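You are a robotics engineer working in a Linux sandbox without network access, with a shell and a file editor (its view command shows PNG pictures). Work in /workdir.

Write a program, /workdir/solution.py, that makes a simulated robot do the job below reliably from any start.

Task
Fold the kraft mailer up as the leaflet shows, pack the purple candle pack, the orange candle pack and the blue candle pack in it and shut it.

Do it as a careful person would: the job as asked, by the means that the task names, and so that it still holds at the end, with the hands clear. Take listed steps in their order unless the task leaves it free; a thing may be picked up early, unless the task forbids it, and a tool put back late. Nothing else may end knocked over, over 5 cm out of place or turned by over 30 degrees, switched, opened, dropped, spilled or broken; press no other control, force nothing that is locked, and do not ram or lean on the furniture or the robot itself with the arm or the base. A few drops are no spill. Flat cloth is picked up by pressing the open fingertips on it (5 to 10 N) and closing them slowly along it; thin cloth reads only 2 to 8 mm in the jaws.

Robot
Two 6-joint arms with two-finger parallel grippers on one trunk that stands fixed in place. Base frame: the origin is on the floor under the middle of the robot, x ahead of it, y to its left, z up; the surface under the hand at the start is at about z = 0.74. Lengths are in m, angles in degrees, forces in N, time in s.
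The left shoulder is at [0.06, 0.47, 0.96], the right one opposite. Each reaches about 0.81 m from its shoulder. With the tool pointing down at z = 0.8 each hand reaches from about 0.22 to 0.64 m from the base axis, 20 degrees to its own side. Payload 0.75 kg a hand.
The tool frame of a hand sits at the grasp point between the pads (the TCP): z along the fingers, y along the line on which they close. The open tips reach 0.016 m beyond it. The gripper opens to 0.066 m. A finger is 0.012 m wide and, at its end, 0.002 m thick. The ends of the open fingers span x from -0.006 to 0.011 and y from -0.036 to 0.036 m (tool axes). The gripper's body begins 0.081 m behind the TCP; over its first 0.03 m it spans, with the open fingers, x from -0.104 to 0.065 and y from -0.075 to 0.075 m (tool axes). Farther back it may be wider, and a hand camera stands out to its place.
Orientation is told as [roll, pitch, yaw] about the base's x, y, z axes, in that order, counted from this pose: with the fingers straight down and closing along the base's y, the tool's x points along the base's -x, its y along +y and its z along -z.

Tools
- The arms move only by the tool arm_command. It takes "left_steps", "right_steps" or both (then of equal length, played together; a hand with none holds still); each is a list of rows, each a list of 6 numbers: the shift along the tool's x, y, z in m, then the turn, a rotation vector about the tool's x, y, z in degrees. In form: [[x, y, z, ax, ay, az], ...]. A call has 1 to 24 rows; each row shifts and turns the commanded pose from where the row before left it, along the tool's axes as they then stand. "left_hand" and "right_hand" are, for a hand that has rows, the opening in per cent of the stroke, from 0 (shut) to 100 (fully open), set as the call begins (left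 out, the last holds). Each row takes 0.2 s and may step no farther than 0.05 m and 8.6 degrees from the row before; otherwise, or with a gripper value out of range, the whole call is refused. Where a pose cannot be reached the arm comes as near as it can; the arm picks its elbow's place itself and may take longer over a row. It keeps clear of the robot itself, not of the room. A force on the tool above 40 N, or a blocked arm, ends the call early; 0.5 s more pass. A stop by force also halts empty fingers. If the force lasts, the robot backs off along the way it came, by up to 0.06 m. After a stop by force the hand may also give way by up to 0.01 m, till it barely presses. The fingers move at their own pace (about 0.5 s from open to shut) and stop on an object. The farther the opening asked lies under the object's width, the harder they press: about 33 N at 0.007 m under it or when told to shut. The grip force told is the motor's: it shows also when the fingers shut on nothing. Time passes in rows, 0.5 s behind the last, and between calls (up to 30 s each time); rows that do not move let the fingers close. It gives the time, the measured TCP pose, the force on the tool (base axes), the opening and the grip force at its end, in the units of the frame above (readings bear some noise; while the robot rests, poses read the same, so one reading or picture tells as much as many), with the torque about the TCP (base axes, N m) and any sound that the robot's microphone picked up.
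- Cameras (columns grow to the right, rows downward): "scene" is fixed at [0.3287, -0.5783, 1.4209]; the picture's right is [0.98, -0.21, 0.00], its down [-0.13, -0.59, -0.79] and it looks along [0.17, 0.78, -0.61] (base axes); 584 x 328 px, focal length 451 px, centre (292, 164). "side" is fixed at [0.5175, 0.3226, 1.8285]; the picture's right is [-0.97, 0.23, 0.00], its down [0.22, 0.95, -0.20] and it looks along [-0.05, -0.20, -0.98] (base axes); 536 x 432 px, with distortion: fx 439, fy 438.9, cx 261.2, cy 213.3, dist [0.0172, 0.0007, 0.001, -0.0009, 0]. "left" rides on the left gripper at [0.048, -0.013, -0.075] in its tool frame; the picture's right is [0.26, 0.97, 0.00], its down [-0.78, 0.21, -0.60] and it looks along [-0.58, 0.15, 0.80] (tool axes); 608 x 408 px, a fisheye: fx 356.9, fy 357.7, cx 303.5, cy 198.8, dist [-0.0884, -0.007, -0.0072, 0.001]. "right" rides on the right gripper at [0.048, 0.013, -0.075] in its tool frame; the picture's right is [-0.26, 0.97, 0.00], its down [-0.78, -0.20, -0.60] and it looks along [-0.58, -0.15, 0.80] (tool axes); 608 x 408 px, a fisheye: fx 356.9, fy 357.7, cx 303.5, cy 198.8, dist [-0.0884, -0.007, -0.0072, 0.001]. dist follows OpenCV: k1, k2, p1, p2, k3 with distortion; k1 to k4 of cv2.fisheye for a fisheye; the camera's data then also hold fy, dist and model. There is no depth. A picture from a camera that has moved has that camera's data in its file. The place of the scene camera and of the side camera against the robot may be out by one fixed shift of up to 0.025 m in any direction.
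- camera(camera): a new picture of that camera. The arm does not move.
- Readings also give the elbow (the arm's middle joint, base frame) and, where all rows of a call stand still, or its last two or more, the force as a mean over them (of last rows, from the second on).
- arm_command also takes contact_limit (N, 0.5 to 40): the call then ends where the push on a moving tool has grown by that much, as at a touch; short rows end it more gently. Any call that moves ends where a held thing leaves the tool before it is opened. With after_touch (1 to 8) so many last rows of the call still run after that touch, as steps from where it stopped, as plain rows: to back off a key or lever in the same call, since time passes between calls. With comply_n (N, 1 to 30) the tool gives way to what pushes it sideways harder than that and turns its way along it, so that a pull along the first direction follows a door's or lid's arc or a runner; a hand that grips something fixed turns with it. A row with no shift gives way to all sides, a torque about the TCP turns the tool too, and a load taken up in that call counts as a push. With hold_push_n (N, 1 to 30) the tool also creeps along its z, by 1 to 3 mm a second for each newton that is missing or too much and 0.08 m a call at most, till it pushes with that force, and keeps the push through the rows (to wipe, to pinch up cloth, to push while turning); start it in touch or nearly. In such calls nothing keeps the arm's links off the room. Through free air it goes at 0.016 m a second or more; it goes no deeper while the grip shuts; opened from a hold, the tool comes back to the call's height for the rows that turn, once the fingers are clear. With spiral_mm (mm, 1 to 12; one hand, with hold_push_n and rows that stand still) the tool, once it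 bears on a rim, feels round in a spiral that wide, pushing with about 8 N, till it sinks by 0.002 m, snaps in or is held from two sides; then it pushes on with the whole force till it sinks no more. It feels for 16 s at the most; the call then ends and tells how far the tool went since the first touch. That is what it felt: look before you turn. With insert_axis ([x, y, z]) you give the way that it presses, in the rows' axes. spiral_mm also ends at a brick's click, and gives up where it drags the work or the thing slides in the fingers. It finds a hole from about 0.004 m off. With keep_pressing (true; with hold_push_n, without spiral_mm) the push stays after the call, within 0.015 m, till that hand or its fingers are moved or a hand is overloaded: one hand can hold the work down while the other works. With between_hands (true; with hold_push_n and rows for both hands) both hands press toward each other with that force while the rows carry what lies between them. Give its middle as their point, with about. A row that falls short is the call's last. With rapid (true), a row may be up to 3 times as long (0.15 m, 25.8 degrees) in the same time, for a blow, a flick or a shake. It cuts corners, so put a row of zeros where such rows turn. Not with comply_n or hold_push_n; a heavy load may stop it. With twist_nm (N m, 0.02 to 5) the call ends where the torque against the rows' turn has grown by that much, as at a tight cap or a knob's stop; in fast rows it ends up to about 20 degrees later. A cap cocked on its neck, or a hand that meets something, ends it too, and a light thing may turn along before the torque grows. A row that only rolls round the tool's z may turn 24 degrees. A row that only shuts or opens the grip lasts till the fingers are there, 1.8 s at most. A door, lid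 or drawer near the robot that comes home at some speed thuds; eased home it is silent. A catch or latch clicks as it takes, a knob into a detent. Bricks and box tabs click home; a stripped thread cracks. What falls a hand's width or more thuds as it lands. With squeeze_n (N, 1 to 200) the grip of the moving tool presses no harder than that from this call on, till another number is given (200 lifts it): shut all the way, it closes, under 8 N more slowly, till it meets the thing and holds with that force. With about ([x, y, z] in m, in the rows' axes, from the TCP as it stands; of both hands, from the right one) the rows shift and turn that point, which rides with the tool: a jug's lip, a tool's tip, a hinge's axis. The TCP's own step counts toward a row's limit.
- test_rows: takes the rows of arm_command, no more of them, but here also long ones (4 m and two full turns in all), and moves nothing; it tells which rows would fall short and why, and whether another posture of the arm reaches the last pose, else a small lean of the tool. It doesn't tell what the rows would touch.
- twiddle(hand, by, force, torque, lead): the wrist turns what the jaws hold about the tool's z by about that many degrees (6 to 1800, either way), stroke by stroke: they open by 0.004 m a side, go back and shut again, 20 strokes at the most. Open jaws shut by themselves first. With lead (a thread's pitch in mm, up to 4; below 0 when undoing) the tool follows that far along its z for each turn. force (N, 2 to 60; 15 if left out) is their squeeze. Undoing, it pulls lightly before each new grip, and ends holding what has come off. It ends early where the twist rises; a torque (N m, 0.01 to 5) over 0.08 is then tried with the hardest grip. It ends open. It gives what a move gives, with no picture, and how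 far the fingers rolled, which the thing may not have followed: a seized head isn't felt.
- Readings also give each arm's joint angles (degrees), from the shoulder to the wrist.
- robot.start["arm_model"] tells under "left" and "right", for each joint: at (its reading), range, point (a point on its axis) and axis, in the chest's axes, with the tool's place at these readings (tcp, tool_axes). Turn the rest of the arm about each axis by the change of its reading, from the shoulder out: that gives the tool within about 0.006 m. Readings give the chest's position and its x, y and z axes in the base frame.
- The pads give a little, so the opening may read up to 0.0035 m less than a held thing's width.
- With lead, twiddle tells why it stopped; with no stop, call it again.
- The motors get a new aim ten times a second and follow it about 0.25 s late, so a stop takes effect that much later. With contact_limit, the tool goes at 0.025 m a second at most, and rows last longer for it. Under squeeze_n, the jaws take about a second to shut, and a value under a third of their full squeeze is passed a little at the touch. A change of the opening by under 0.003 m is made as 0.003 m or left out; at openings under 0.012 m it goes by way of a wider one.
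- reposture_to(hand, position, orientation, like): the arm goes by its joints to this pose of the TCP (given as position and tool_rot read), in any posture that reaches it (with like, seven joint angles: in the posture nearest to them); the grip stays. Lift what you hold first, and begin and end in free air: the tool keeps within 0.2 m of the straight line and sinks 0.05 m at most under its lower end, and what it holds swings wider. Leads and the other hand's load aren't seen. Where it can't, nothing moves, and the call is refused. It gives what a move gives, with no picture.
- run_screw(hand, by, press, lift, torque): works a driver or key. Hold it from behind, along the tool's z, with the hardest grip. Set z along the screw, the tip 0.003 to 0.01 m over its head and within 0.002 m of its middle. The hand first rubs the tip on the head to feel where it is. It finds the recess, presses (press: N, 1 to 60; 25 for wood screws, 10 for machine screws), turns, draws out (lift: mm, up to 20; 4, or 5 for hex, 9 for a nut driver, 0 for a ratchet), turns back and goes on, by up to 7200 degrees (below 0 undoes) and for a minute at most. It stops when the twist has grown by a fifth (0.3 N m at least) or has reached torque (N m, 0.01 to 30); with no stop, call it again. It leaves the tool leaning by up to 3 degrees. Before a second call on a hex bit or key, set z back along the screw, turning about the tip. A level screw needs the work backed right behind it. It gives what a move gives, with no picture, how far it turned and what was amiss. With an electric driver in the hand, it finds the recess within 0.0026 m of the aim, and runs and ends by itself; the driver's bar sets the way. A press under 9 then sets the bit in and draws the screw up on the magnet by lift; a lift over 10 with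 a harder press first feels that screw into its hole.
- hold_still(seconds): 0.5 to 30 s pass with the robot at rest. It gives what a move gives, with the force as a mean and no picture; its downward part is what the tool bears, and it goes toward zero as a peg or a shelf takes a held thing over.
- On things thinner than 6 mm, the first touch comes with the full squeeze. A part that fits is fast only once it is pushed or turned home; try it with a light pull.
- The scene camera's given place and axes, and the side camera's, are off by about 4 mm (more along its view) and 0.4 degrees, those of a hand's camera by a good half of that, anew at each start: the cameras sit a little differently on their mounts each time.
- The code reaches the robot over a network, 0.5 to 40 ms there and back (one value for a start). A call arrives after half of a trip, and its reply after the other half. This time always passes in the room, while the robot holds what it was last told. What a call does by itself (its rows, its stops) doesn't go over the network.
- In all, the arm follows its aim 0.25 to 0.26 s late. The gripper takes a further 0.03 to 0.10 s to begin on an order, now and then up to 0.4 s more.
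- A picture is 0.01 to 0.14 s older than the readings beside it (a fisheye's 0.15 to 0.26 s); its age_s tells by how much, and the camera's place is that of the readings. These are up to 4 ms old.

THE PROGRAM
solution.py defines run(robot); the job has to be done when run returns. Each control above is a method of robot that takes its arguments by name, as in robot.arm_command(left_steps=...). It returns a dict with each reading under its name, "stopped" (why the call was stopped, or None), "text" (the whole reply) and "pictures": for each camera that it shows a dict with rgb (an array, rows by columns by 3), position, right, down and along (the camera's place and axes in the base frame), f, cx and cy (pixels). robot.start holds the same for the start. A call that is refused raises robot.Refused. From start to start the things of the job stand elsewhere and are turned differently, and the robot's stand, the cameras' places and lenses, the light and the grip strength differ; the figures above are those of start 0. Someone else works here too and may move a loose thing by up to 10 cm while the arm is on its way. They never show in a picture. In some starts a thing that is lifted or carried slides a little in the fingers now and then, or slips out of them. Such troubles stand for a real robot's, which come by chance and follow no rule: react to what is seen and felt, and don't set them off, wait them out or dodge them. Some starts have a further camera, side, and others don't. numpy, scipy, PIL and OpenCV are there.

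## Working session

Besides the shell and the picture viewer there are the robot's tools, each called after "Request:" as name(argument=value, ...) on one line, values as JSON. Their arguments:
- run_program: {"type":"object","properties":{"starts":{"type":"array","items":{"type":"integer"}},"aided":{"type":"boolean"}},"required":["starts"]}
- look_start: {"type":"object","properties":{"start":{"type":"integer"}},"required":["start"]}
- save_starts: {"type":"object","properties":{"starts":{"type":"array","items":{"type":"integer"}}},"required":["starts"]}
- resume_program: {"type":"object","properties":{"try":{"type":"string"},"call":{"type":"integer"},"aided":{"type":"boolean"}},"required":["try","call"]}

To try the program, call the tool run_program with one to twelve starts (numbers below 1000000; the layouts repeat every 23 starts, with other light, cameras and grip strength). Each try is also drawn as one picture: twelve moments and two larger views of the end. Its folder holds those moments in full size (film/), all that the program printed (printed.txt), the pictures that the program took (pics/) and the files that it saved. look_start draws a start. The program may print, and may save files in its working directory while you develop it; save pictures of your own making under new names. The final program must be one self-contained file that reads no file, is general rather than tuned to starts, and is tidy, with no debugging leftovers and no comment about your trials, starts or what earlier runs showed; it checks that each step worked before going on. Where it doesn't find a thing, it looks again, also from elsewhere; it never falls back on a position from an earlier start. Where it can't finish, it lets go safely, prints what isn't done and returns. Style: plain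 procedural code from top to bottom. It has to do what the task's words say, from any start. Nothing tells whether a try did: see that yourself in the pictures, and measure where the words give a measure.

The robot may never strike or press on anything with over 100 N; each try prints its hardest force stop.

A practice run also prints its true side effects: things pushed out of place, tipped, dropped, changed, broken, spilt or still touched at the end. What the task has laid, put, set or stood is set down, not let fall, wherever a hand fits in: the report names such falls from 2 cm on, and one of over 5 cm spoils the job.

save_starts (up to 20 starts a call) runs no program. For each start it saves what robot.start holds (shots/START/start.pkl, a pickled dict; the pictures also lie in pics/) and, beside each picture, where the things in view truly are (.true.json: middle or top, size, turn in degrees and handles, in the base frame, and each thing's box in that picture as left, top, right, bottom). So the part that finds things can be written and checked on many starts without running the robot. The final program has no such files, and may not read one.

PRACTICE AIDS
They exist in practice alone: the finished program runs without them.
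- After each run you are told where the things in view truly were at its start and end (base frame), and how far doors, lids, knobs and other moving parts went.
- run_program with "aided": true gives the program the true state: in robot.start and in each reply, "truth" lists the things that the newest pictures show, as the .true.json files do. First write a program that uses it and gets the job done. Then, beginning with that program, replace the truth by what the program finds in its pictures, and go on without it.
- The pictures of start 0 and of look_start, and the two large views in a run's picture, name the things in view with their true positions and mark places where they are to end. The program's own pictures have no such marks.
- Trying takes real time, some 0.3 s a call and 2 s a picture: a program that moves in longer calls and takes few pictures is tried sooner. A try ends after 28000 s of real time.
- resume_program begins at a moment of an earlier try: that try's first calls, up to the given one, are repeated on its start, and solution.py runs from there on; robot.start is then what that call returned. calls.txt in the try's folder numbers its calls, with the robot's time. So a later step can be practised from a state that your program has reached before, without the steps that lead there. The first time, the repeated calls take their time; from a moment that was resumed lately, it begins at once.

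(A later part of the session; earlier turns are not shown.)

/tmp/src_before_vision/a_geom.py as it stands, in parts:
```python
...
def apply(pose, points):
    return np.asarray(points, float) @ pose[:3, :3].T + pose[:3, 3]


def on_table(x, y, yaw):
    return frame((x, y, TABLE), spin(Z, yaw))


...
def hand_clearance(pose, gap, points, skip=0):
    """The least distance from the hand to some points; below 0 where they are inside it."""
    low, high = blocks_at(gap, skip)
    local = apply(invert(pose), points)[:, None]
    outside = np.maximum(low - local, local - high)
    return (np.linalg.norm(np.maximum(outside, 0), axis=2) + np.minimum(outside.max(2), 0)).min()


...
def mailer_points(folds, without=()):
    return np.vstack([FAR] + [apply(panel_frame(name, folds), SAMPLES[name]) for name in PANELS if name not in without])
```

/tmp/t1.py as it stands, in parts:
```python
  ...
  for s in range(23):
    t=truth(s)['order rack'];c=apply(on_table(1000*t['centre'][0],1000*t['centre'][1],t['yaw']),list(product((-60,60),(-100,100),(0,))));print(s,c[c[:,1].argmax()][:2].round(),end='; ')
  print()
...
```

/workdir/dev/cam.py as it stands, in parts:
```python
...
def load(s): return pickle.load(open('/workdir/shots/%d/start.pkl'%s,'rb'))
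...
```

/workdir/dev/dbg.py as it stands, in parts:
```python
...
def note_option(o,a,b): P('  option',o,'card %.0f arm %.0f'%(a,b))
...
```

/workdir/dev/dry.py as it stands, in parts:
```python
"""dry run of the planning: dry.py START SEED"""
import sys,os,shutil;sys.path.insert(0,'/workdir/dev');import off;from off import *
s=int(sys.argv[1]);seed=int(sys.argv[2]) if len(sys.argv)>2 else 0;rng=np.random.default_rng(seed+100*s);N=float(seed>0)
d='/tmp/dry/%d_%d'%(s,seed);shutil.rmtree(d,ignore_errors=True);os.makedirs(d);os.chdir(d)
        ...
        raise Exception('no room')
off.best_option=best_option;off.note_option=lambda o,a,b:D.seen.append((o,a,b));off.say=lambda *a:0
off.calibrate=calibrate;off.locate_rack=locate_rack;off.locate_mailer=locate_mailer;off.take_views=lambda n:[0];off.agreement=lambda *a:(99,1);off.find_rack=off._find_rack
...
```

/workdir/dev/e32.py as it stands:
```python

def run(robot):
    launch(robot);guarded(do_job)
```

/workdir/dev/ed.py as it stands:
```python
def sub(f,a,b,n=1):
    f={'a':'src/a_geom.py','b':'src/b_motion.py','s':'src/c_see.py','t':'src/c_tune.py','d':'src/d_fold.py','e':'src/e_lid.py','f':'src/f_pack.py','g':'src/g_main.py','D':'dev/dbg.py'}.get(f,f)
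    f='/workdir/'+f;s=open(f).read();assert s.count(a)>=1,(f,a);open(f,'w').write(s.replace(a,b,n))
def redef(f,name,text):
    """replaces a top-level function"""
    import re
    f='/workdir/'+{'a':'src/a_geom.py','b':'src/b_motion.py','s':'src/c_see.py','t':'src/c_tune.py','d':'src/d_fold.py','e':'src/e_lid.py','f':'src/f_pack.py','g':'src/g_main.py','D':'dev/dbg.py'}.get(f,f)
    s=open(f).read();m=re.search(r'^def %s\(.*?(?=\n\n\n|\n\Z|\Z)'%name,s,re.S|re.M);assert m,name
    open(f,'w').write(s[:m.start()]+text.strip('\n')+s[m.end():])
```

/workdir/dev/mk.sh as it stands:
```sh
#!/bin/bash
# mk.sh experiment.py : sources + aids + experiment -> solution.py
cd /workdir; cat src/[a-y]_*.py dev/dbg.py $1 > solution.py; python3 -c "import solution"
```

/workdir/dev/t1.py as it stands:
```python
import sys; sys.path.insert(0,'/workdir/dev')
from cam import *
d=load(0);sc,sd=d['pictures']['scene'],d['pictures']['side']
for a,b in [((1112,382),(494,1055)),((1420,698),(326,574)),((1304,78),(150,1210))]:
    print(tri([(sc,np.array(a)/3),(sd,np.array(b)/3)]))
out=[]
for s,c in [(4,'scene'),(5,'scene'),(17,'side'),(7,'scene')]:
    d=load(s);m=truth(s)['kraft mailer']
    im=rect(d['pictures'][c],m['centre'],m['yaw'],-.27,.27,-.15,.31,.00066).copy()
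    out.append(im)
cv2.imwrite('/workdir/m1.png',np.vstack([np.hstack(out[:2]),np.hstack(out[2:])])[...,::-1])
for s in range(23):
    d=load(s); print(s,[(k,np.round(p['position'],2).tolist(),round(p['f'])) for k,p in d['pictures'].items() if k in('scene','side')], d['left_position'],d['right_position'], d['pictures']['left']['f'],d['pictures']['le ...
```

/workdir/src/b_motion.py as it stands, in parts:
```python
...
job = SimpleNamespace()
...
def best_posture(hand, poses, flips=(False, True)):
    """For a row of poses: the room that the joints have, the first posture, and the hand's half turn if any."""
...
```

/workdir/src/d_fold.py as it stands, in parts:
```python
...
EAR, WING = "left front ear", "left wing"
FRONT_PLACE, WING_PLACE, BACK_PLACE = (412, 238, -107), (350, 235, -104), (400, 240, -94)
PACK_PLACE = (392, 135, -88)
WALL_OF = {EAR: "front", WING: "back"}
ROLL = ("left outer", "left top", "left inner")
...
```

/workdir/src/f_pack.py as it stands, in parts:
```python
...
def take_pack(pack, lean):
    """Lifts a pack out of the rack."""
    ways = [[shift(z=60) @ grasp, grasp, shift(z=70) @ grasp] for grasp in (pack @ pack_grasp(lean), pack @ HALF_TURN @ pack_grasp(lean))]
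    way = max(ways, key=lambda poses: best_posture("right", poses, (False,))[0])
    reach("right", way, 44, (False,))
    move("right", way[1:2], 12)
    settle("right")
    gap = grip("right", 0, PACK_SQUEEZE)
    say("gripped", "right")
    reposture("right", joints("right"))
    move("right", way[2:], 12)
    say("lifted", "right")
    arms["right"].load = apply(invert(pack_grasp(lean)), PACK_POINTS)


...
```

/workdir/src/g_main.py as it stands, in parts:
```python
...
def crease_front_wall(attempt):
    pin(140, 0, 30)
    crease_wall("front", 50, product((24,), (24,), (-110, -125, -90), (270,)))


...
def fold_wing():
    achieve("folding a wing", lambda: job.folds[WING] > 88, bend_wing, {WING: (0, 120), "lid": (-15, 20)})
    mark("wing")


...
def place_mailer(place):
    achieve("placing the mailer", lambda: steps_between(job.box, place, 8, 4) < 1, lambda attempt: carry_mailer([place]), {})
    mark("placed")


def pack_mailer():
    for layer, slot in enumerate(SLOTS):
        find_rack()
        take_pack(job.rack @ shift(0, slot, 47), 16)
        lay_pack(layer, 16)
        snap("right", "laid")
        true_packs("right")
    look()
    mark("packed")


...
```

```bash
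cd /workdir; export OMP_NUM_THREADS=1 OPENBLAS_NUM_THREADS=1; cat >> dev/off.py <<'E'
def true_rack(s):
    import json
    for f in sorted(glob.glob('/workdir/shots/%d/pics/*.true.json'%s)):
        j=json.load(open(f));L=j if isinstance(j,list) else [v for v in j.values() if isinstance(v,list)][0]
        for t in L:
            if isinstance(t,dict) and t.get('name')=='order rack': return on_table(1000*t['centre'][0],1000*t['centre'][1],t['yaw'])
    ps=[t for f in glob.glob('/workdir/shots/%d/pics/*.true.json'%s) for v in json.load(open(f)).values() if isinstance(v,list) for t in v if isinstance(t,dict) and t.get('name')=='candle pack']
    c=np.unique([t['centre'] for t in ps],axis=0) if ps else np.array([[.4,-.3,0]])
    return on_table(*1000*c.mean(0)[:2],ps[0]['yaw'] if ps else 0)
E
sed -i "s/t=truth(s)\['order rack'\];c=apply(on_table(1000\*t\['centre'\]\[0\],1000\*t\['centre'\]\[1\],t\['yaw'\])/c=apply(true_rack(s)/" /tmp/t1.py; sed -i "s/t=truth(s)\['order rack'\];return SimpleNamespace(pose=.*/return SimpleNamespace(pose=true_rack(s))/" dev/dry.py; time python3 /tmp/t1.py lay
```

```text
0 [467. -28.]; 1 [ 334. -114.]; 2 [ 281. -251.]; 3 [ 380. -226.]; 4 [449. -28.]; 5 [275.  -2.]; 6 [466. -56.]; 7 [456. -84.]; 8 [263. -77.]; 9 [257. -24.]; 10 [280. -42.]; 11 [ 274. -100.]; 12 [ 531. -147.]; 13 [282. -35.]; 14 [427.  40.]; 15 [240. -64.]; 16 [ 264. -199.]; 17 [366. -46.]; 18 [448. -39.]; 19 [444. -62.]; 20 [281. -29.]; 21 [251. -44.]; 22 [ 270. -213.]; 
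(370, 100, -75) | 19 q2=51@2 | 16 q2=54@2 | 21 q4=-154@1 | 21 q2=49@2
(370, 100, -88) | 20 q2=50@2 | 16 q2=54@2 | 20 straight@6 | 21 q2=49@2
(370, 100, -100) | 19 q2=51@2 | 14 q2=56@2 | 16 straight@6 | 19 q2=51@2
(370, 125, -75) | 15 q2=55@2 | 10 q2=60@2 | 17 q4=-158@1 | 15 q2=55@2
(370, 125, -88) | 15 q2=55@2 | 9 q2=61@2 | 20 q2=50@2 | 15 q2=55@2
(370, 125, -100) | 14 q2=56@2 | 7 q2=63@2 | 20 q2=50@2 | 13 q2=57@2
(370, 150, -75) | 9 q2=61@2 | 0 q2=70@2 | 14 q2=56@2 | 7 q2=63@2
(370, 150, -88) | 9 q2=61@3 | -2 q2=72@2 | 15 q2=55@2 | 6 q2=64@3
(370, 150, -100) | 8 q2=62@2 | -999 far@1 | 14 q2=56@2 | 2 q2=68@1
(390, 100, -75) | 17 q2=53@2 | 14 q2=56@2 | 21 q4=-154@1 | 18 q2=52@2
(390, 100, -88) | 18 q2=52@2 | 13 q2=57@2 | 23 q2=47@2 | 18 q2=52@3
(390, 100, -100) | 17 q2=53@2 | 12 q2=58@3 | 19 straight@6 | 17 q2=53@2
(390, 125, -75) | 12 q2=58@2 | 7 q2=63@2 | 17 q2=53@2 | 12 q2=58@2
(390, 125, -88) | 13 q2=57@2 | 6 q2=64@2 | 18 q2=52@2 | 12 q2=58@2
(390, 125, -100) | 12 q2=58@2 | 3 q2=67@3 | 18 q2=52@3 | 10 q2=60@2
(390, 150, -75) | 5 q2=65@2 | -999 far@1 | 11 q2=59@2 | -3 q3=15@1
(390, 150, -88) | 6 q2=64@2 | -999 far@1 | 12 q2=58@2 | -999 far@1
(390, 150, -100) | 5 q2=65@2 | -999 far@1 | 11 q2=59@2 | -999 far@1
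(410, 100, -75) | 14 q2=56@2 | 11 q2=59@2 | 19 q2=51@2 | 16 q2=54@3
(410, 100, -88) | 16 q2=54@2 | 10 q2=60@2 | 21 q2=49@2 | 16 q2=54@2
(410, 100, -100) | 15 q2=55@2 | 9 q2=61@2 | 21 q2=49@2 | 14 q2=56@3
(410, 125, -75) | 9 q2=61@2 | 2 q2=68@3 | 14 q2=56@2 | 8 q2=62@3
(410, 125, -88) | 10 q2=60@2 | 1 q2=69@2 | 16 q2=54@2 | 8 q2=62@2
(410, 125, -100) | 9 q2=61@2 | -4 q2=74@3 | 15 q2=55@2 | 6 q2=64@2
(410, 150, -75) | 1 q2=69@2 | -999 far@1 | 7 q2=63@2 | -999 far@1
(410, 150, -88) | 3 q2=67@2 | -999 far@1 | 9 q2=61@2 | -999 far@1
(410, 150, -100) | 1 q2=69@2 | -999 far@1 | 8 q2=62@2 | -999 far@1
['-1 stage 4 right wing', '7 stage 4 front']
['-5 stage 4 right wing', '4 stage 4 right wing']
['-3 stage 4 right wing', '2 stage 4 right wing']
real	0m3.670s
user	0m3.492s
sys	0m0.110s
```

```bash
cd /workdir; export OMP_NUM_THREADS=1 OPENBLAS_NUM_THREADS=1; python3 - <<'E'
import sys;sys.path.insert(0,'/workdir/dev')
from ed import *
redef('t','station','''
def station(usual, clear):
    """The place at which to work: the usual one (x, y, yaw), or one toward the other if the rack is in the way."""
    rack, points = cKDTree(job.obstacles[:, :2]), mailer_points(job.folds)
    places = [on_table(*place) for place in np.linspace(usual, clear, 4)]
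    return max(places, key=lambda place: min(12, rack.query(apply(place, points[points[:, 2] < 90])[:, :2])[0].min()))
''')
sub('d','''FRONT_PLACE, WING_PLACE, BACK_PLACE = (412, 238, -107), (350, 235, -104), (400, 240, -94)
PACK_PLACE = (392, 135, -88)
''','''FRONT_PLACE = (412, 238, -107), (403, 252, -107)
WING_PLACE = (350, 235, -104), (350, 245, -104)
BACK_PLACE = (398, 240, -94), (378, 258, -98)
PACK_PLACE = (376, 112, -88), (368, 150, -84)
SHUT_PLACE = (405, 160, -94), (405, 175, -94)
''')
sub('g','''    pack_mailer()
    fold_wing()''','''    pack_mailer()
    place_mailer(station(*SHUT_PLACE))
    fold_wing()''')
sub('f','''    way = max(ways, key=lambda poses: best_posture("right", poses, (False,))[0])
''','''    mailer = apply(job.box, mailer_points(job.folds))
    way = max(ways, key=lambda poses: min(best_posture("right", poses, (False,))[0], *(hand_clearance(pose, 44, mailer) for pose in poses)))
    note_option("pack", min(hand_clearance(pose, 44, mailer) for pose in way), best_posture("right", way, (False,))[0])
''')
E
sed -i "s/^off.best_option=best_option;off.note_option=lambda o,a,b:D.seen.append((o,a,b))/off.best_option=best_option;off.note_option=lambda o,a,b:P('   room pack %.0f %.0f'%(a,b)) if o=='pack' else D.seen.append((o,a,b))/" dev/dry.py
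cat > dev/d.sh <<'E'
#!/bin/bash
# d.sh "start seed" ... : dry runs, two at a time, with a digest
export OMP_NUM_THREADS=1 OPENBLAS_NUM_THREADS=1; cd /workdir
printf '%s\n' "$@" | xargs -P2 -I{} sh -c 'python3 dev/dry.py {} > "/tmp/dry/{}.txt" 2>&1'
for a in "$@"; do echo "== $a: $(grep -c drag_blank "/tmp/dry/$a.txt") drags; $(grep 'room pack' "/tmp/dry/$a.txt" | cut -d' ' -f8- | tr '\n' ';') $(tail -2 "/tmp/dry/$a.txt" | head -1)"; grep -E "PRINT|FAILED|Error" "/tmp/dry/$a.txt" | uniq -f2 | cut -c1-170; done
E
chmod +x dev/d.sh; time dev/d.sh "14 0" "0 1" "5 1" "14 1" "2 1" "9 1" "22 1" "4 1"
```

```text
== 14 0: 5 drags; 101 37;45 25;1 3; #512 t1154 real 68
== 0 1: 6 drags; 96 43;78 41;75 33; #536 t1215 real 71
== 5 1: 4 drags;  #139 t307 real 22
#139 t307 PRINT (24, 24, -110, 270) 7 stage 1 front | arm -1 slab@1 / -1 slab@1
#139 t307 PRINT (24, 24, -125, 270) 6 stage 1 front | arm -1 slab@1 / -2 q4=-177@17
#139 t307 PRINT (24, 24, -90, 270) 9 stage 1 front | arm -3 other@17 / -3 other@17
#139 t307 FAILED Exception('no room') best_option:51 < choose:1160 < crease_wall:1404 < w:36 < crease_front_wall:1840 < achieve:1783 < fold_walls:1850 < do_job:1942 < gua
== 14 1: 5 drags; 99 37;42 25;5 3; #514 t1162 real 68
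== 2 1: 2 drags; 187 47;179 47;175 39; #485 t1076 real 61
== 9 1: 5 drags; 99 31;96 39;94 38; #524 t1182 real 69
== 22 1: 4 drags; 159 47;164 47;168 40; #504 t1119 real 67
== 4 1: 3 drags; 116 47;13 26;89 33; #499 t1132 real 66
real	4m36.360s
user	7m43.437s
sys	0m23.559s
```

```bash
cd /workdir; python3 - <<'E'
import sys;sys.path.insert(0,'/workdir/dev')
from ed import *
sub('g','product((24,), (24,), (-110, -125, -90), (270,))','product((24, 17), (24,), (-110, -125, -90), (270,))')
E
dev/mk.sh dev/e32.py
```

```text
(no output)
```

Request:
run_program(starts=[2,5,9,14,18,20], aided=true)

```text
start 2: the program ran to its end; ended at 570 s after 419 calls; force stops 0; side effects: none; picture: runs/083_start2/film.png
truly, at the start (base frame, m): kraft mailer middle [0.355, 0.121, 0.741], turned -125.0 degrees; candle pack middle [0.317, -0.311, 0.787], turned -90.0 degrees; kraft mailer inside top [0.358, 0.119, 0.743], turned -125.0 degrees; candle pack middle [0.381, -0.311, 0.787], turned -90.0 degrees; candle pack middle [0.445, -0.311, 0.787], turned -90.0 degrees; order rack middle [0.381, -0.311, 0.756], turned -90.0 degrees; kraft mailer right outer wall middle [0.278, 0.009, 0.741], turned to -0.0 degrees (shut 90.0, open 0.0); kraft mailer right front ear middle [0.215, 0.067, 0.741], turned to -0.0 degrees (shut 90.0, open 0.0); kraft mailer right wall top middle [0.257, -0.021, 0.741], turned to -0.0 degrees (shut 90.0, open 0.0); kraft mailer front wall middle [0.284, 0.17, 0.741], turned to 0.0 degrees (shut 90.0, open 0.0); kraft mailer right back ear middle [0.355, -0.029, 0.741], turned to 0.0 degrees (shut 90.0, open 0.0); kraft mailer right inner wall middle [0.237, -0.05, 0.741], turned to 0.0 degrees (shut 90.0, open 0.0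); kraft mailer back wall middle [0.426, 0.072, 0.741], turned to -0.0 degrees (shut 90.0, open 0.0); kraft mailer right lid wing middle [0.43, -0.072, 0.741], turned to 0.0 degrees (shut 90.0, open 0.0); red t-shirt middle [0.67, -0.457, 0.767], its own corners (two of the hem, then the upper outer ends) [[0.644, -0.534, 0.745], [0.567, -0.38, 0.745], [0.695, -0.393, 0.745], [0.683, -0.478, 0.745]], the middle of its top edge [0.697, -0.39, 0.746], 19% lying open; kraft mailer left front ear middle [0.355, 0.271, 0.741], turned to -0.0 degrees (shut 90.0, open 0.0)
truly, at the end (base frame, m): kraft mailer middle [0.393, 0.233, 0.741], turned -94.0 degrees; candle pack middle [0.317, -0.311, 0.787], turned -90.0 degrees; kraft mailer inside top [0.397, 0.232, 0.743], turned -94.0 degrees; candle pack middle [0.381, -0.311, 0.787], turned -90.0 degrees; candle pack middle [0.445, -0.311, 0.787], turned -90.0 degrees; kraft mailer left lid wing middle [0.447, 0.345, 0.859], turned to -3.6 degrees (shut 90.0, open 0.0); kraft mailer tuck flap middle [0.426, 0.23, 0.939], turned to 0.0 degrees (shut 90.0, open 0.0); kraft mailer right lid wing middle [0.429, 0.114, 0.858], turned to 0.0 degrees (shut 90.0, open 0.0); kraft mailer lid middle [0.437, 0.23, 0.858], turned to 6.0 degrees (shut 90.0, open 0.0); kraft mailer left front ear middle [0.337, 0.358, 0.773], turned to 26.5 degrees (shut 90.0, open 0.0); kraft mailer left back ear middle [0.464, 0.35, 0.773], turned to -24.0 degrees (shut 90.0, open 0.0); kraft mailer left outer wall middle [0.402, 0.368, 0.742], turned to 0.0 degrees (shut 90.0, open 0.0); kraft mailer right front ear middle [0.311, 0.114, 0.766], turned to 0.1 degrees (shut 90.0, open 0.0); kraft mailer left wall top middle [0.405, 0.404, 0.742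], turned to -0.0 degrees (shut 90.0, open 0.0); kraft mailer right back ear middle [0.447, 0.107, 0.773], turned to -24.0 degrees (shut 90.0, open 0.0); kraft mailer right inner wall middle [0.378, 0.026, 0.742], turned to 0.2 degrees (shut 90.0, open 0.0)
truly, parts that move: kraft mailer right outer wall turns from 90 (shut) to 0 (open) degrees: -0 at the start, -3.6 to 0.8 on the way, 0 at the end; kraft mailer right front ear turns from 90 (shut) to 0 (open) degrees: -0 at the start, -0.1 to 0.1 on the way, 0.1 at the end; kraft mailer right wall top turns from 90 (shut) to 0 (open) degrees: -0 at the start, -0.1 to 2.5 on the way, 0.4 at the end; kraft mailer front wall turns from 90 (shut) to 0 (open) degrees: 0 at the start, -0.3 to 94.9 on the way, 52 at the end; kraft mailer right back ear turns from 90 (shut) to 0 (open) degrees: 0 at the start, -50.9 to 0.9 on the way, -24 at the end; kraft mailer right inner wall turns from 90 (shut) to 0 (open) degrees: 0 at the start, 0 to 0.2 on the way, 0.2 at the end; kraft mailer back wall turns from 90 (shut) to 0 (open) degrees: -0 at the start, -0 to 154.3 on the way, 92.1 at the end; kraft mailer right lid wing turns from 90 (shut) to 0 (open) degrees: 0 at the start, -0.1 to 0.9 on the way, 0 at the end
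Trouble with creasing the front wall: the left hand finds no room to work.
Trouble with creasing the front wall: the left hand finds no room to work.
Trouble with creasing the front wall: the left hand finds no room to work.

start 5: the program ran to its end; ended at 664 s after 506 calls; force stops 0; side effects: none; picture: runs/083_start5/film.png
truly, at the start (base frame, m): kraft mailer middle [0.409, 0.261, 0.741], turned -60.0 degrees; candle pack middle [0.294, -0.068, 0.787], turned -105.0 degrees; kraft mailer inside top [0.413, 0.263, 0.743], turned -60.0 degrees; candle pack middle [0.356, -0.086, 0.787], turned -105.0 degrees; candle pack middle [0.418, -0.103, 0.787], turned -105.0 degrees; order rack middle [0.356, -0.086, 0.756], turned -105.0 degrees; kraft mailer front wall middle [0.335, 0.217, 0.741], turned to 0.0 degrees (shut 90.0, open 0.0); kraft mailer right front ear middle [0.398, 0.111, 0.741], turned to -0.0 degrees (shut 90.0, open 0.0); kraft mailer left front ear middle [0.273, 0.325, 0.741], turned to -0.0 degrees (shut 90.0, open 0.0); kraft mailer left outer wall middle [0.341, 0.378, 0.741], turned to -0.0 degrees (shut 90.0, open 0.0); kraft mailer back wall middle [0.484, 0.304, 0.741], turned to -0.0 degrees (shut 90.0, open 0.0); kraft mailer right inner wall middle [0.514, 0.082, 0.741], turned to 0.0 degrees (shut 90.0, open 0.0); kraft mailer right outer wall middle [0.478, 0.143, 0.741], turned to -0.0 degrees (shut 90.0, open 0.0); kraft mailer left wall top middle [0.323, 0.409, 0.741], turned to 0.0 degrees (shut 90.0, open 0.0); kraft mailer right wall top middle [0.496, 0.112, 0.741], turned to 0.0 degrees (shut 90.0, open 0.0); kraft mailer left back ear middle [0.42, 0.411, 0.741], turned to 0.0 degrees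 (shut 90.0, open 0.0)
truly, at the end (base frame, m): kraft mailer middle [0.387, 0.244, 0.741], turned -93.0 degrees; candle pack middle [0.294, -0.069, 0.787], turned -105.0 degrees; kraft mailer inside top [0.391, 0.244, 0.743], turned -93.0 degrees; candle pack middle [0.356, -0.086, 0.787], turned -105.0 degrees; candle pack middle [0.418, -0.103, 0.787], turned -105.0 degrees; kraft mailer left lid wing middle [0.439, 0.357, 0.858], turned to 0.1 degrees (shut 90.0, open 0.0); kraft mailer right lid wing middle [0.427, 0.126, 0.859], turned to 0.1 degrees (shut 90.0, open 0.0); kraft mailer tuck flap middle [0.422, 0.242, 0.939], turned to 0.1 degrees (shut 90.0, open 0.0); kraft mailer lid middle [0.433, 0.242, 0.859], turned to 6.3 degrees (shut 90.0, open 0.0); kraft mailer left front ear middle [0.329, 0.369, 0.773], turned to 27.6 degrees (shut 90.0, open 0.0); kraft mailer left back ear middle [0.456, 0.363, 0.773], turned to -20.4 degrees (shut 90.0, open 0.0); kraft mailer left outer wall middle [0.395, 0.38, 0.742], turned to 0.2 degrees (shut 90.0, open 0.0); kraft mailer left wall top middle [0.397, 0.416, 0.742], turned to -0.0 degrees (shut 90.0, open 0.0); kraft mailer right front ear middle [0.307, 0.125, 0.766], turned to 0.0 degrees (shut 90.0, open 0.0); kraft mailer right back ear middle [0.442, 0.119, 0.773], turned to -20.4 degrees (shut 90.0, open 0.0); kraft mailer right inner wall middle [0.376, 0.037, 0.742], turned to 0.7 degrees (shut 90.0, open 0.0)
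truly, parts that move: kraft mailer front wall turns from 90 (shut) to 0 (open) degrees: 0 at the start, -0.1 to 94.2 on the way, 51.4 at the end; kraft mailer right front ear turns from 90 (shut) to 0 (open) degrees: -0 at the start, -0.1 to 0.3 on the way, 0 at the end; kraft mailer left front ear turns from 90 (shut) to 0 (open) degrees: -0 at the start, -0 to 62.6 on the way, 27.6 at the end; kraft mailer left outer wall turns from 90 (shut) to 0 (open) degrees: -0 at the start, -0 to 0.8 on the way, 0.2 at the end; kraft mailer back wall turns from 90 (shut) to 0 (open) degrees: -0 at the start, -0 to 152.1 on the way, 91.2 at the end; kraft mailer right inner wall turns from 90 (shut) to 0 (open) degrees: 0 at the start, 0 to 1.1 on the way, 0.7 at the end; kraft mailer right outer wall turns from 90 (shut) to 0 (open) degrees: -0 at the start, -3.2 to 0.4 on the way, -0 at the end; kraft mailer left wall top turns from 90 (shut) to 0 (open) degrees: 0 at the start, 0 to 0 on the way, -0 at the end
Trouble with creasing the front wall: the left hand finds no room to work.
Trouble with creasing the front wall: the left hand finds no room to work.
Trouble with creasing the front wall: the left hand finds no room to work.

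start 9: the program ran to its end; ended at 747 s after 701 calls; force stops 0; side effects: none; picture: runs/083_start9/film.png
truly, at the start (base frame, m): kraft mailer middle [0.378, 0.242, 0.741], turned -66.0 degrees; candle pack middle [0.287, -0.087, 0.787], turned -96.0 degrees; kraft mailer inside top [0.381, 0.244, 0.743], turned -66.0 degrees; candle pack middle [0.35, -0.094, 0.787], turned -96.0 degrees; candle pack middle [0.414, -0.101, 0.787], turned -96.0 degrees; order rack middle [0.35, -0.094, 0.756], turned -96.0 degrees; kraft mailer right front ear middle [0.35, 0.095, 0.741], turned to -0.0 degrees (shut 90.0, open 0.0); kraft mailer right inner wall middle [0.461, 0.053, 0.741], turned to 0.0 degrees (shut 90.0, open 0.0); kraft mailer right wall top middle [0.447, 0.085, 0.741], turned to 0.0 degrees (shut 90.0, open 0.0); kraft mailer front wall middle [0.299, 0.207, 0.741], turned to 0.0 degrees (shut 90.0, open 0.0); kraft mailer right outer wall middle [0.433, 0.118, 0.741], turned to -0.0 degrees (shut 90.0, open 0.0); kraft mailer back wall middle [0.457, 0.277, 0.741], turned to -0.0 degrees (shut 90.0, open 0.0); kraft mailer left front ear middle [0.25, 0.321, 0.741], turned to -0.0 degrees (shut 90.0, open 0.0); kraft mailer left outer wall middle [0.323, 0.367, 0.741], turned to -0.0 degrees (shut 90.0, open 0.0); kraft mailer right back ear middle [0.506, 0.163, 0.741], turned to 0.0 degrees (shut 90.0, open 0.0); kraft mailer left back ear middle [0.405, 0.39, 0.741], turned to 0.0 degrees (shut 90.0, open 0.0)
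truly, at the end (base frame, m): kraft mailer middle [0.413, 0.219, 0.742], turned -75.0 degrees; candle pack middle [0.287, -0.087, 0.787], turned -96.0 degrees; kraft mailer inside top [0.417, 0.22, 0.743], turned -75.0 degrees; candle pack middle [0.35, -0.094, 0.787], turned -96.0 degrees; candle pack middle [0.414, -0.101, 0.787], turned -96.0 degrees; kraft mailer right front ear middle [0.364, 0.078, 0.742], turned to 0.0 degrees (shut 90.0, open 0.0); kraft mailer right wall top middle [0.459, 0.054, 0.742], turned to 0.0 degrees (shut 90.0, open 0.0); kraft mailer right inner wall middle [0.468, 0.02, 0.742], turned to 0.0 degrees (shut 90.0, open 0.0); kraft mailer right outer wall middle [0.449, 0.088, 0.742], turned to 0.0 degrees (shut 90.0, open 0.0); kraft mailer left outer wall middle [0.378, 0.351, 0.742], turned to 0.0 degrees (shut 90.0, open 0.0); order rack middle [0.35, -0.094, 0.756], turned -96.0 degrees; kraft mailer left wall top middle [0.368, 0.385, 0.742], turned to -0.0 degrees (shut 90.0, open 0.0); kraft mailer left back ear middle [0.463, 0.361, 0.742], turned to 0.0 degrees (shut 90.0, open 0.0); kraft mailer left inner wall middle [0.359, 0.419, 0.742], turned to 0.0 degrees (shut 90.0, open 0.0); kraft mailer left front ear middle [0.299, 0.316, 0.742], turned to 0.0 degrees (shut 90.0, open 0.0); kraft mailer left lid wing middle [0.548, 0.377, 0.742], turned to 0.1 degrees (shut 90.0, open 0.0)
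truly, parts that move: kraft mailer right front ear turns from 90 (shut) to 0 (open) degrees: -0 at the start, -0 to -0 on the way, 0 at the end; kraft mailer right inner wall turns from 90 (shut) to 0 (open) degrees: 0 at the start, 0 to 0 on the way, 0 at the end; kraft mailer right wall top turns from 90 (shut) to 0 (open) degrees: 0 at the start, 0 to 0 on the way, 0 at the end; kraft mailer front wall turns from 90 (shut) to 0 (open) degrees: 0 at the start, 0 to 0 on the way, 0 at the end; kraft mailer right outer wall turns from 90 (shut) to 0 (open) degrees: -0 at the start, -0 to -0 on the way, 0 at the end; kraft mailer back wall turns from 90 (shut) to 0 (open) degrees: -0 at the start, -0 to -0 on the way, -0 at the end; kraft mailer left front ear turns from 90 (shut) to 0 (open) degrees: -0 at the start, -0 to -0 on the way, 0 at the end; kraft mailer left outer wall turns from 90 (shut) to 0 (open) degrees: -0 at the start, -0 to -0 on the way, 0 at the end
Trouble with placing the blank: the mailer is not where it was.
Trouble with placing the blank: the mailer is not where it was.
Trouble with placing the blank: the mailer is not where it was.
Trouble with raising the front wall: placing the blank did not work.
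Trouble with placing the blank: the mailer is not where it was.
Trouble with placing the blank: the mailer is not where it was.
Trouble with placing the blank: the mailer is not where it was.
Trouble with placing the blank: the mailer is not where it was.
Trouble with placing the blank: the mailer is not where it was.
Trouble with placing the blank: the mailer is not where it was.
Trouble with placing the blank: the mailer is not where it was.
Trouble with raising the front wall: placing the blank did not work.
Trouble with placing the blank: the mailer is not where it was.
Trouble with placing the blank: the mailer is not where it was.
Trouble with placing the blank: the mailer is not where it was.
Trouble with placing the blank: the mailer is not where it was.
Trouble with placing the blank: the mailer is not where it was.
Trouble with placing the blank: the mailer is not where it was.
Trouble with placing the blank: the mailer is not where it was.
Trouble with placing the blank: the mailer is not where it was.
Trouble with raising the front wall: placing the blank did not work.

start 14: the program ran to its end; ended at 715 s after 504 calls; force stops 2, the hardest at 43 N; side effects: none; picture: runs/083_start14/film.png
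truly, at the start (base frame, m): kraft mailer middle [0.46, 0.298, 0.741], turned -55.0 degrees; candle pack middle [0.396, -0.132, 0.787], turned -30.0 degrees; kraft mailer inside top [0.463, 0.301, 0.743], turned -55.0 degrees; candle pack middle [0.429, -0.077, 0.787], turned -30.0 degrees; candle pack middle [0.461, -0.021, 0.787], turned -30.0 degrees; order rack middle [0.429, -0.077, 0.756], turned -30.0 degrees; kraft mailer front wall middle [0.389, 0.249, 0.741], turned to 0.0 degrees (shut 90.0, open 0.0); kraft mailer left front ear middle [0.319, 0.352, 0.741], turned to -0.0 degrees (shut 90.0, open 0.0); kraft mailer right front ear middle [0.46, 0.148, 0.741], turned to -0.0 degrees (shut 90.0, open 0.0); kraft mailer left outer wall middle [0.383, 0.41, 0.741], turned to -0.0 degrees (shut 90.0, open 0.0); kraft mailer right outer wall middle [0.537, 0.186, 0.741], turned to -0.0 degrees (shut 90.0, open 0.0); kraft mailer left wall top middle [0.362, 0.44, 0.741], turned to 0.0 degrees (shut 90.0, open 0.0); kraft mailer back wall middle [0.531, 0.348, 0.741], turned to -0.0 degrees (shut 90.0, open 0.0); kraft mailer right wall top middle [0.557, 0.157, 0.741], turned to 0.0 degrees (shut 90.0, open 0.0); kraft mailer left inner wall middle [0.342, 0.469, 0.741], turned to 0.0 degrees (shut 90.0, open 0.0); kraft mailer left back ear middle [0.46, 0.449, 0.741], turned to 0.0 degrees (shut 90.0, open 0.0)
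truly, at the end (base frame, m): kraft mailer middle [0.369, 0.252, 0.742], turned -98.0 degrees; candle pack middle [0.398, -0.149, 0.787], turned -30.0 degrees; kraft mailer inside top [0.373, 0.252, 0.743], turned -98.0 degrees; candle pack middle [0.432, -0.095, 0.787], turned -30.0 degrees; candle pack middle [0.493, -0.057, 0.787], turned -30.0 degrees; kraft mailer left lid wing middle [0.432, 0.361, 0.859], turned to -1.4 degrees (shut 90.0, open 0.0); kraft mailer right lid wing middle [0.401, 0.131, 0.859], turned to 0.4 degrees (shut 90.0, open 0.0); kraft mailer tuck flap middle [0.407, 0.247, 0.939], turned to 0.2 degrees (shut 90.0, open 0.0); kraft mailer lid middle [0.416, 0.246, 0.859], turned to 6.4 degrees (shut 90.0, open 0.0); kraft mailer left front ear middle [0.321, 0.381, 0.773], turned to 27.2 degrees (shut 90.0, open 0.0); kraft mailer left back ear middle [0.446, 0.365, 0.773], turned to -20.2 degrees (shut 90.0, open 0.0); kraft mailer right back ear middle [0.414, 0.123, 0.773], turned to -20.2 degrees (shut 90.0, open 0.0); kraft mailer left outer wall middle [0.387, 0.387, 0.742], turned to 0.0 degrees (shut 90.0, open 0.0); kraft mailer left wall top middle [0.391, 0.423, 0.742], turned to 0.0 degrees (shut 90.0, open 0.0); kraft mailer right front ear middle [0.28, 0.139, 0.766], turned to 0.3 degrees (shut 90.0, open 0.0); kraft mailer right inner wall middle [0.342, 0.047, 0.742], turned to 0.2 degrees (shut 90.0, open 0.0)
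truly, parts that move: kraft mailer front wall turns from 90 (shut) to 0 (open) degrees: 0 at the start, 0 to 94.7 on the way, 51.9 at the end; kraft mailer left front ear turns from 90 (shut) to 0 (open) degrees: -0 at the start, -0 to 63.5 on the way, 27.2 at the end; kraft mailer right front ear turns from 90 (shut) to 0 (open) degrees: -0 at the start, -0.1 to 0.5 on the way, 0.3 at the end; kraft mailer left outer wall turns from 90 (shut) to 0 (open) degrees: -0 at the start, -0 to 0.1 on the way, 0 at the end; kraft mailer right outer wall turns from 90 (shut) to 0 (open) degrees: -0 at the start, -0.1 to 0.9 on the way, -0 at the end; kraft mailer left wall top turns from 90 (shut) to 0 (open) degrees: 0 at the start, 0 to 0 on the way, 0 at the end; kraft mailer back wall turns from 90 (shut) to 0 (open) degrees: -0 at the start, -0 to 151.7 on the way, 90.3 at the end; kraft mailer right wall top turns from 90 (shut) to 0 (open) degrees: 0 at the start, 0 to 0.4 on the way, 0.4 at the end
Trouble with lifting a wing: the arm was stopped: stopped in row 6 (right hand): the force on the tool passed its limit at 43 N (the readings are from after the stop); the commanded pose is now the measured one.
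Trouble with lifting a wing: the arm was stopped: stopped in row 6 (right hand): the force on the tool passed its limit at 42 N (the readings are from after the stop); the commanded pose is now the measured one.
Trouble with raising the back wall: lifting a wing did not work.
Trouble with creasing the front wall: the left hand finds no room to work.
Trouble with creasing the front wall: the left hand finds no room to work.
Trouble with creasing the front wall: the left hand finds no room to work.

start 18: the program ran to its end; ended at 601 s after 419 calls; force stops 0; side effects: mailer right side is still touched; picture: runs/083_start18/film.png
truly, at the start (base frame, m): kraft mailer middle [0.335, 0.27, 0.741], turned -73.0 degrees; candle pack middle [0.419, -0.102, 0.787], turned 96.0 degrees; kraft mailer inside top [0.339, 0.272, 0.743], turned -73.0 degrees; candle pack middle [0.355, -0.109, 0.787], turned 96.0 degrees; candle pack middle [0.291, -0.116, 0.787], turned 96.0 degrees; order rack middle [0.355, -0.109, 0.756], turned 96.0 degrees; kraft mailer back wall middle [0.418, 0.296, 0.741], turned to -0.0 degrees (shut 90.0, open 0.0); kraft mailer right back ear middle [0.453, 0.177, 0.741], turned to 0.0 degrees (shut 90.0, open 0.0); kraft mailer lid middle [0.499, 0.32, 0.741], turned to -0.0 degrees (shut 90.0, open 0.0); kraft mailer right outer wall middle [0.375, 0.14, 0.741], turned to -0.0 degrees (shut 90.0, open 0.0); kraft mailer right lid wing middle [0.533, 0.209, 0.741], turned to 0.0 degrees (shut 90.0, open 0.0); kraft mailer right inner wall middle [0.395, 0.072, 0.741], turned to 0.0 degrees (shut 90.0, open 0.0); kraft mailer right wall top middle [0.385, 0.106, 0.741], turned to 0.0 degrees (shut 90.0, open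 0.0); kraft mailer front wall middle [0.253, 0.245, 0.741], turned to -0.0 degrees (shut 90.0, open 0.0); kraft mailer left back ear middle [0.381, 0.414, 0.741], turned to 0.0 degrees (shut 90.0, open 0.0); kraft mailer right front ear middle [0.29, 0.127, 0.741], turned to -0.0 degrees (shut 90.0, open 0.0)
truly, at the end (base frame, m): kraft mailer middle [0.399, 0.235, 0.741], turned -95.0 degrees; candle pack middle [0.418, -0.104, 0.787], turned 96.0 degrees; kraft mailer inside top [0.403, 0.235, 0.743], turned -95.0 degrees; candle pack middle [0.355, -0.11, 0.787], turned 96.0 degrees; candle pack middle [0.291, -0.117, 0.787], turned 96.0 degrees; kraft mailer right outer wall middle [0.388, 0.099, 0.741], turned to -0.0 degrees (shut 90.0, open 0.0); kraft mailer right wall top middle [0.386, 0.064, 0.742], turned to 1.5 degrees (shut 90.0, open 0.0); kraft mailer right inner wall middle [0.383, 0.028, 0.742], turned to 0.1 degrees (shut 90.0, open 0.0); kraft mailer right front ear middle [0.33, 0.117, 0.772], turned to -10.3 degrees (shut 90.0, open 0.0); kraft mailer right back ear middle [0.447, 0.107, 0.772], turned to -1.1 degrees (shut 90.0, open 0.0); kraft mailer right lid wing middle [0.45, 0.114, 0.859], turned to 0.0 degrees (shut 90.0, open 0.0); kraft mailer left lid wing middle [0.468, 0.346, 0.859], turned to 1.2 degrees (shut 90.0, open 0.0); kraft mailer front wall middle [0.344, 0.239, 0.774], turned to 87.1 degrees (shut 90.0, open 0.0); kraft mailer back wall middle [0.456, 0.23, 0.774], turned to 84.1 degrees (shut 90.0, open 0.0); kraft mailer tuck flap middle [0.459, 0.23, 0.94], turned to 0.2 degrees (shut 90.0, open 0.0); kraft mailer lid middle [0.46, 0.23, 0.859], turned to 6.1 degrees (shut 90.0, open 0.0)
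truly, parts that move: kraft mailer back wall turns from 90 (shut) to 0 (open) degrees: -0 at the start, -0 to 92.6 on the way, 84.1 at the end; kraft mailer right back ear turns from 90 (shut) to 0 (open) degrees: 0 at the start, -13.9 to 0.9 on the way, -1.1 at the end; kraft mailer lid turns from 90 (shut) to 0 (open) degrees: -0 at the start, -0.2 to 6.1 on the way, 6.1 at the end; kraft mailer right outer wall turns from 90 (shut) to 0 (open) degrees: -0 at the start, -2 to 0.4 on the way, -0 at the end; kraft mailer right lid wing turns from 90 (shut) to 0 (open) degrees: 0 at the start, -0.1 to 0.4 on the way, 0 at the end; kraft mailer right inner wall turns from 90 (shut) to 0 (open) degrees: 0 at the start, 0 to 0.1 on the way, 0.1 at the end; kraft mailer right wall top turns from 90 (shut) to 0 (open) degrees: 0 at the start, 0 to 1.5 on the way, 1.5 at the end; kraft mailer front wall turns from 90 (shut) to 0 (open) degrees: -0 at the start, -0 to 146.8 on the way, 87.1 at the end

start 20: the program ran to its end; ended at 1501 s after 1012 calls; force stops 1, the hardest at 43 N; side effects: none; picture: runs/083_start20/film.png
truly, at the start (base frame, m): kraft mailer middle [0.415, 0.248, 0.741], turned -70.0 degrees; candle pack middle [0.309, -0.093, 0.787], turned -97.0 degrees; kraft mailer inside top [0.419, 0.249, 0.743], turned -70.0 degrees; candle pack middle [0.373, -0.101, 0.787], turned -97.0 degrees; candle pack middle [0.436, -0.108, 0.787], turned -97.0 degrees; kraft mailer front wall middle [0.334, 0.218, 0.741], turned to 0.0 degrees (shut 90.0, open 0.0); kraft mailer right front ear middle [0.377, 0.102, 0.741], turned to -0.0 degrees (shut 90.0, open 0.0); order rack middle [0.373, -0.101, 0.756], turned -97.0 degrees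; kraft mailer right outer wall middle [0.461, 0.12, 0.741], turned to -0.0 degrees (shut 90.0, open 0.0); kraft mailer left front ear middle [0.293, 0.335, 0.741], turned to -0.0 degrees (shut 90.0, open 0.0); kraft mailer back wall middle [0.496, 0.277, 0.741], turned to -0.0 degrees (shut 90.0, open 0.0); kraft mailer right wall top middle [0.474, 0.086, 0.741], turned to 0.0 degrees (shut 90.0, open 0.0); kraft mailer left outer wall middle [0.368, 0.376, 0.741], turned to -0.0 degrees (shut 90.0, open 0.0); kraft mailer right back ear middle [0.537, 0.161, 0.741], turned to 0.0 degrees (shut 90.0, open 0.0); kraft mailer right inner wall middle [0.486, 0.053, 0.741], turned to 0.0 degrees (shut 90.0, open 0.0); kraft mailer left wall top middle [0.356, 0.409, 0.741], turned to 0.0 degrees (shut 90.0, open 0.0)
truly, at the end (base frame, m): kraft mailer middle [0.393, 0.176, 0.741], turned -90.0 degrees; candle pack middle [0.402, 0.206, 0.784], turned 171.0 degrees; candle pack middle [0.4, 0.207, 0.768], turned 175.0 degrees; candle pack middle [0.401, 0.203, 0.751], turned 176.0 degrees; kraft mailer left wall top middle [0.393, 0.276, 0.806], turned to 90.9 degrees (shut 90.0, open 0.0); kraft mailer left lid wing middle [0.395, 0.266, 0.78], turned to 95.3 degrees (shut 90.0, open 0.0); kraft mailer right wall top middle [0.392, 0.076, 0.806], turned to 92.4 degrees (shut 90.0, open 0.0); kraft mailer left outer wall middle [0.393, 0.28, 0.774], turned to 89.6 degrees (shut 90.0, open 0.0); kraft mailer left inner wall middle [0.393, 0.273, 0.774], turned to 88.5 degrees (shut 90.0, open 0.0); kraft mailer left back ear middle [0.423, 0.276, 0.772], turned to 89.5 degrees (shut 90.0, open 0.0); kraft mailer left front ear middle [0.363, 0.277, 0.773], turned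 to 89.5 degrees (shut 90.0, open 0.0); kraft mailer lid middle [0.393, 0.176, 0.804], turned to 91.3 degrees (shut 90.0, open 0.0); kraft mailer right outer wall middle [0.392, 0.073, 0.774], turned to 89.6 degrees (shut 90.0, open 0.0); kraft mailer right lid wing middle [0.394, 0.086, 0.78], turned to 93.8 degrees (shut 90.0, open 0.0); kraft mailer right front ear middle [0.362, 0.076, 0.773], turned to 89.5 degrees (shut 90.0, open 0.0); kraft mailer right inner wall middle [0.392, 0.08, 0.774], turned to 86.9 degrees (shut 90.0, open 0.0)
truly, parts that move: kraft mailer front wall turns from 90 (shut) to 0 (open) degrees: 0 at the start, 0 to 146.7 on the way, 89.2 at the end; kraft mailer right front ear turns from 90 (shut) to 0 (open) degrees: -0 at the start, -23.8 to 172 on the way, 89.5 at the end; kraft mailer right outer wall turns from 90 (shut) to 0 (open) degrees: -0 at the start, -3.2 to 90.4 on the way, 89.6 at the end; kraft mailer left front ear turns from 90 (shut) to 0 (open) degrees: -0 at the start, -25.5 to 172 on the way, 89.5 at the end; kraft mailer back wall turns from 90 (shut) to 0 (open) degrees: -0 at the start, -0 to 149.6 on the way, 91.2 at the end; kraft mailer right wall top turns from 90 (shut) to 0 (open) degrees: 0 at the start, -0.4 to 98.4 on the way, 92.4 at the end; kraft mailer left outer wall turns from 90 (shut) to 0 (open) degrees: -0 at the start, -0 to 90.7 on the way, 89.6 at the end; kraft mailer right back ear turns from 90 (shut) to 0 (open) degrees: 0 at the start, -33.4 to 147.5 on the way, 89.5 at the end
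Trouble with folding in a front ear: the arm was stopped: stopped in row 15 (right hand): the force on the tool passed its limit at 43 N (the readings are from after the stop); the commanded pose is now the measured one.
```

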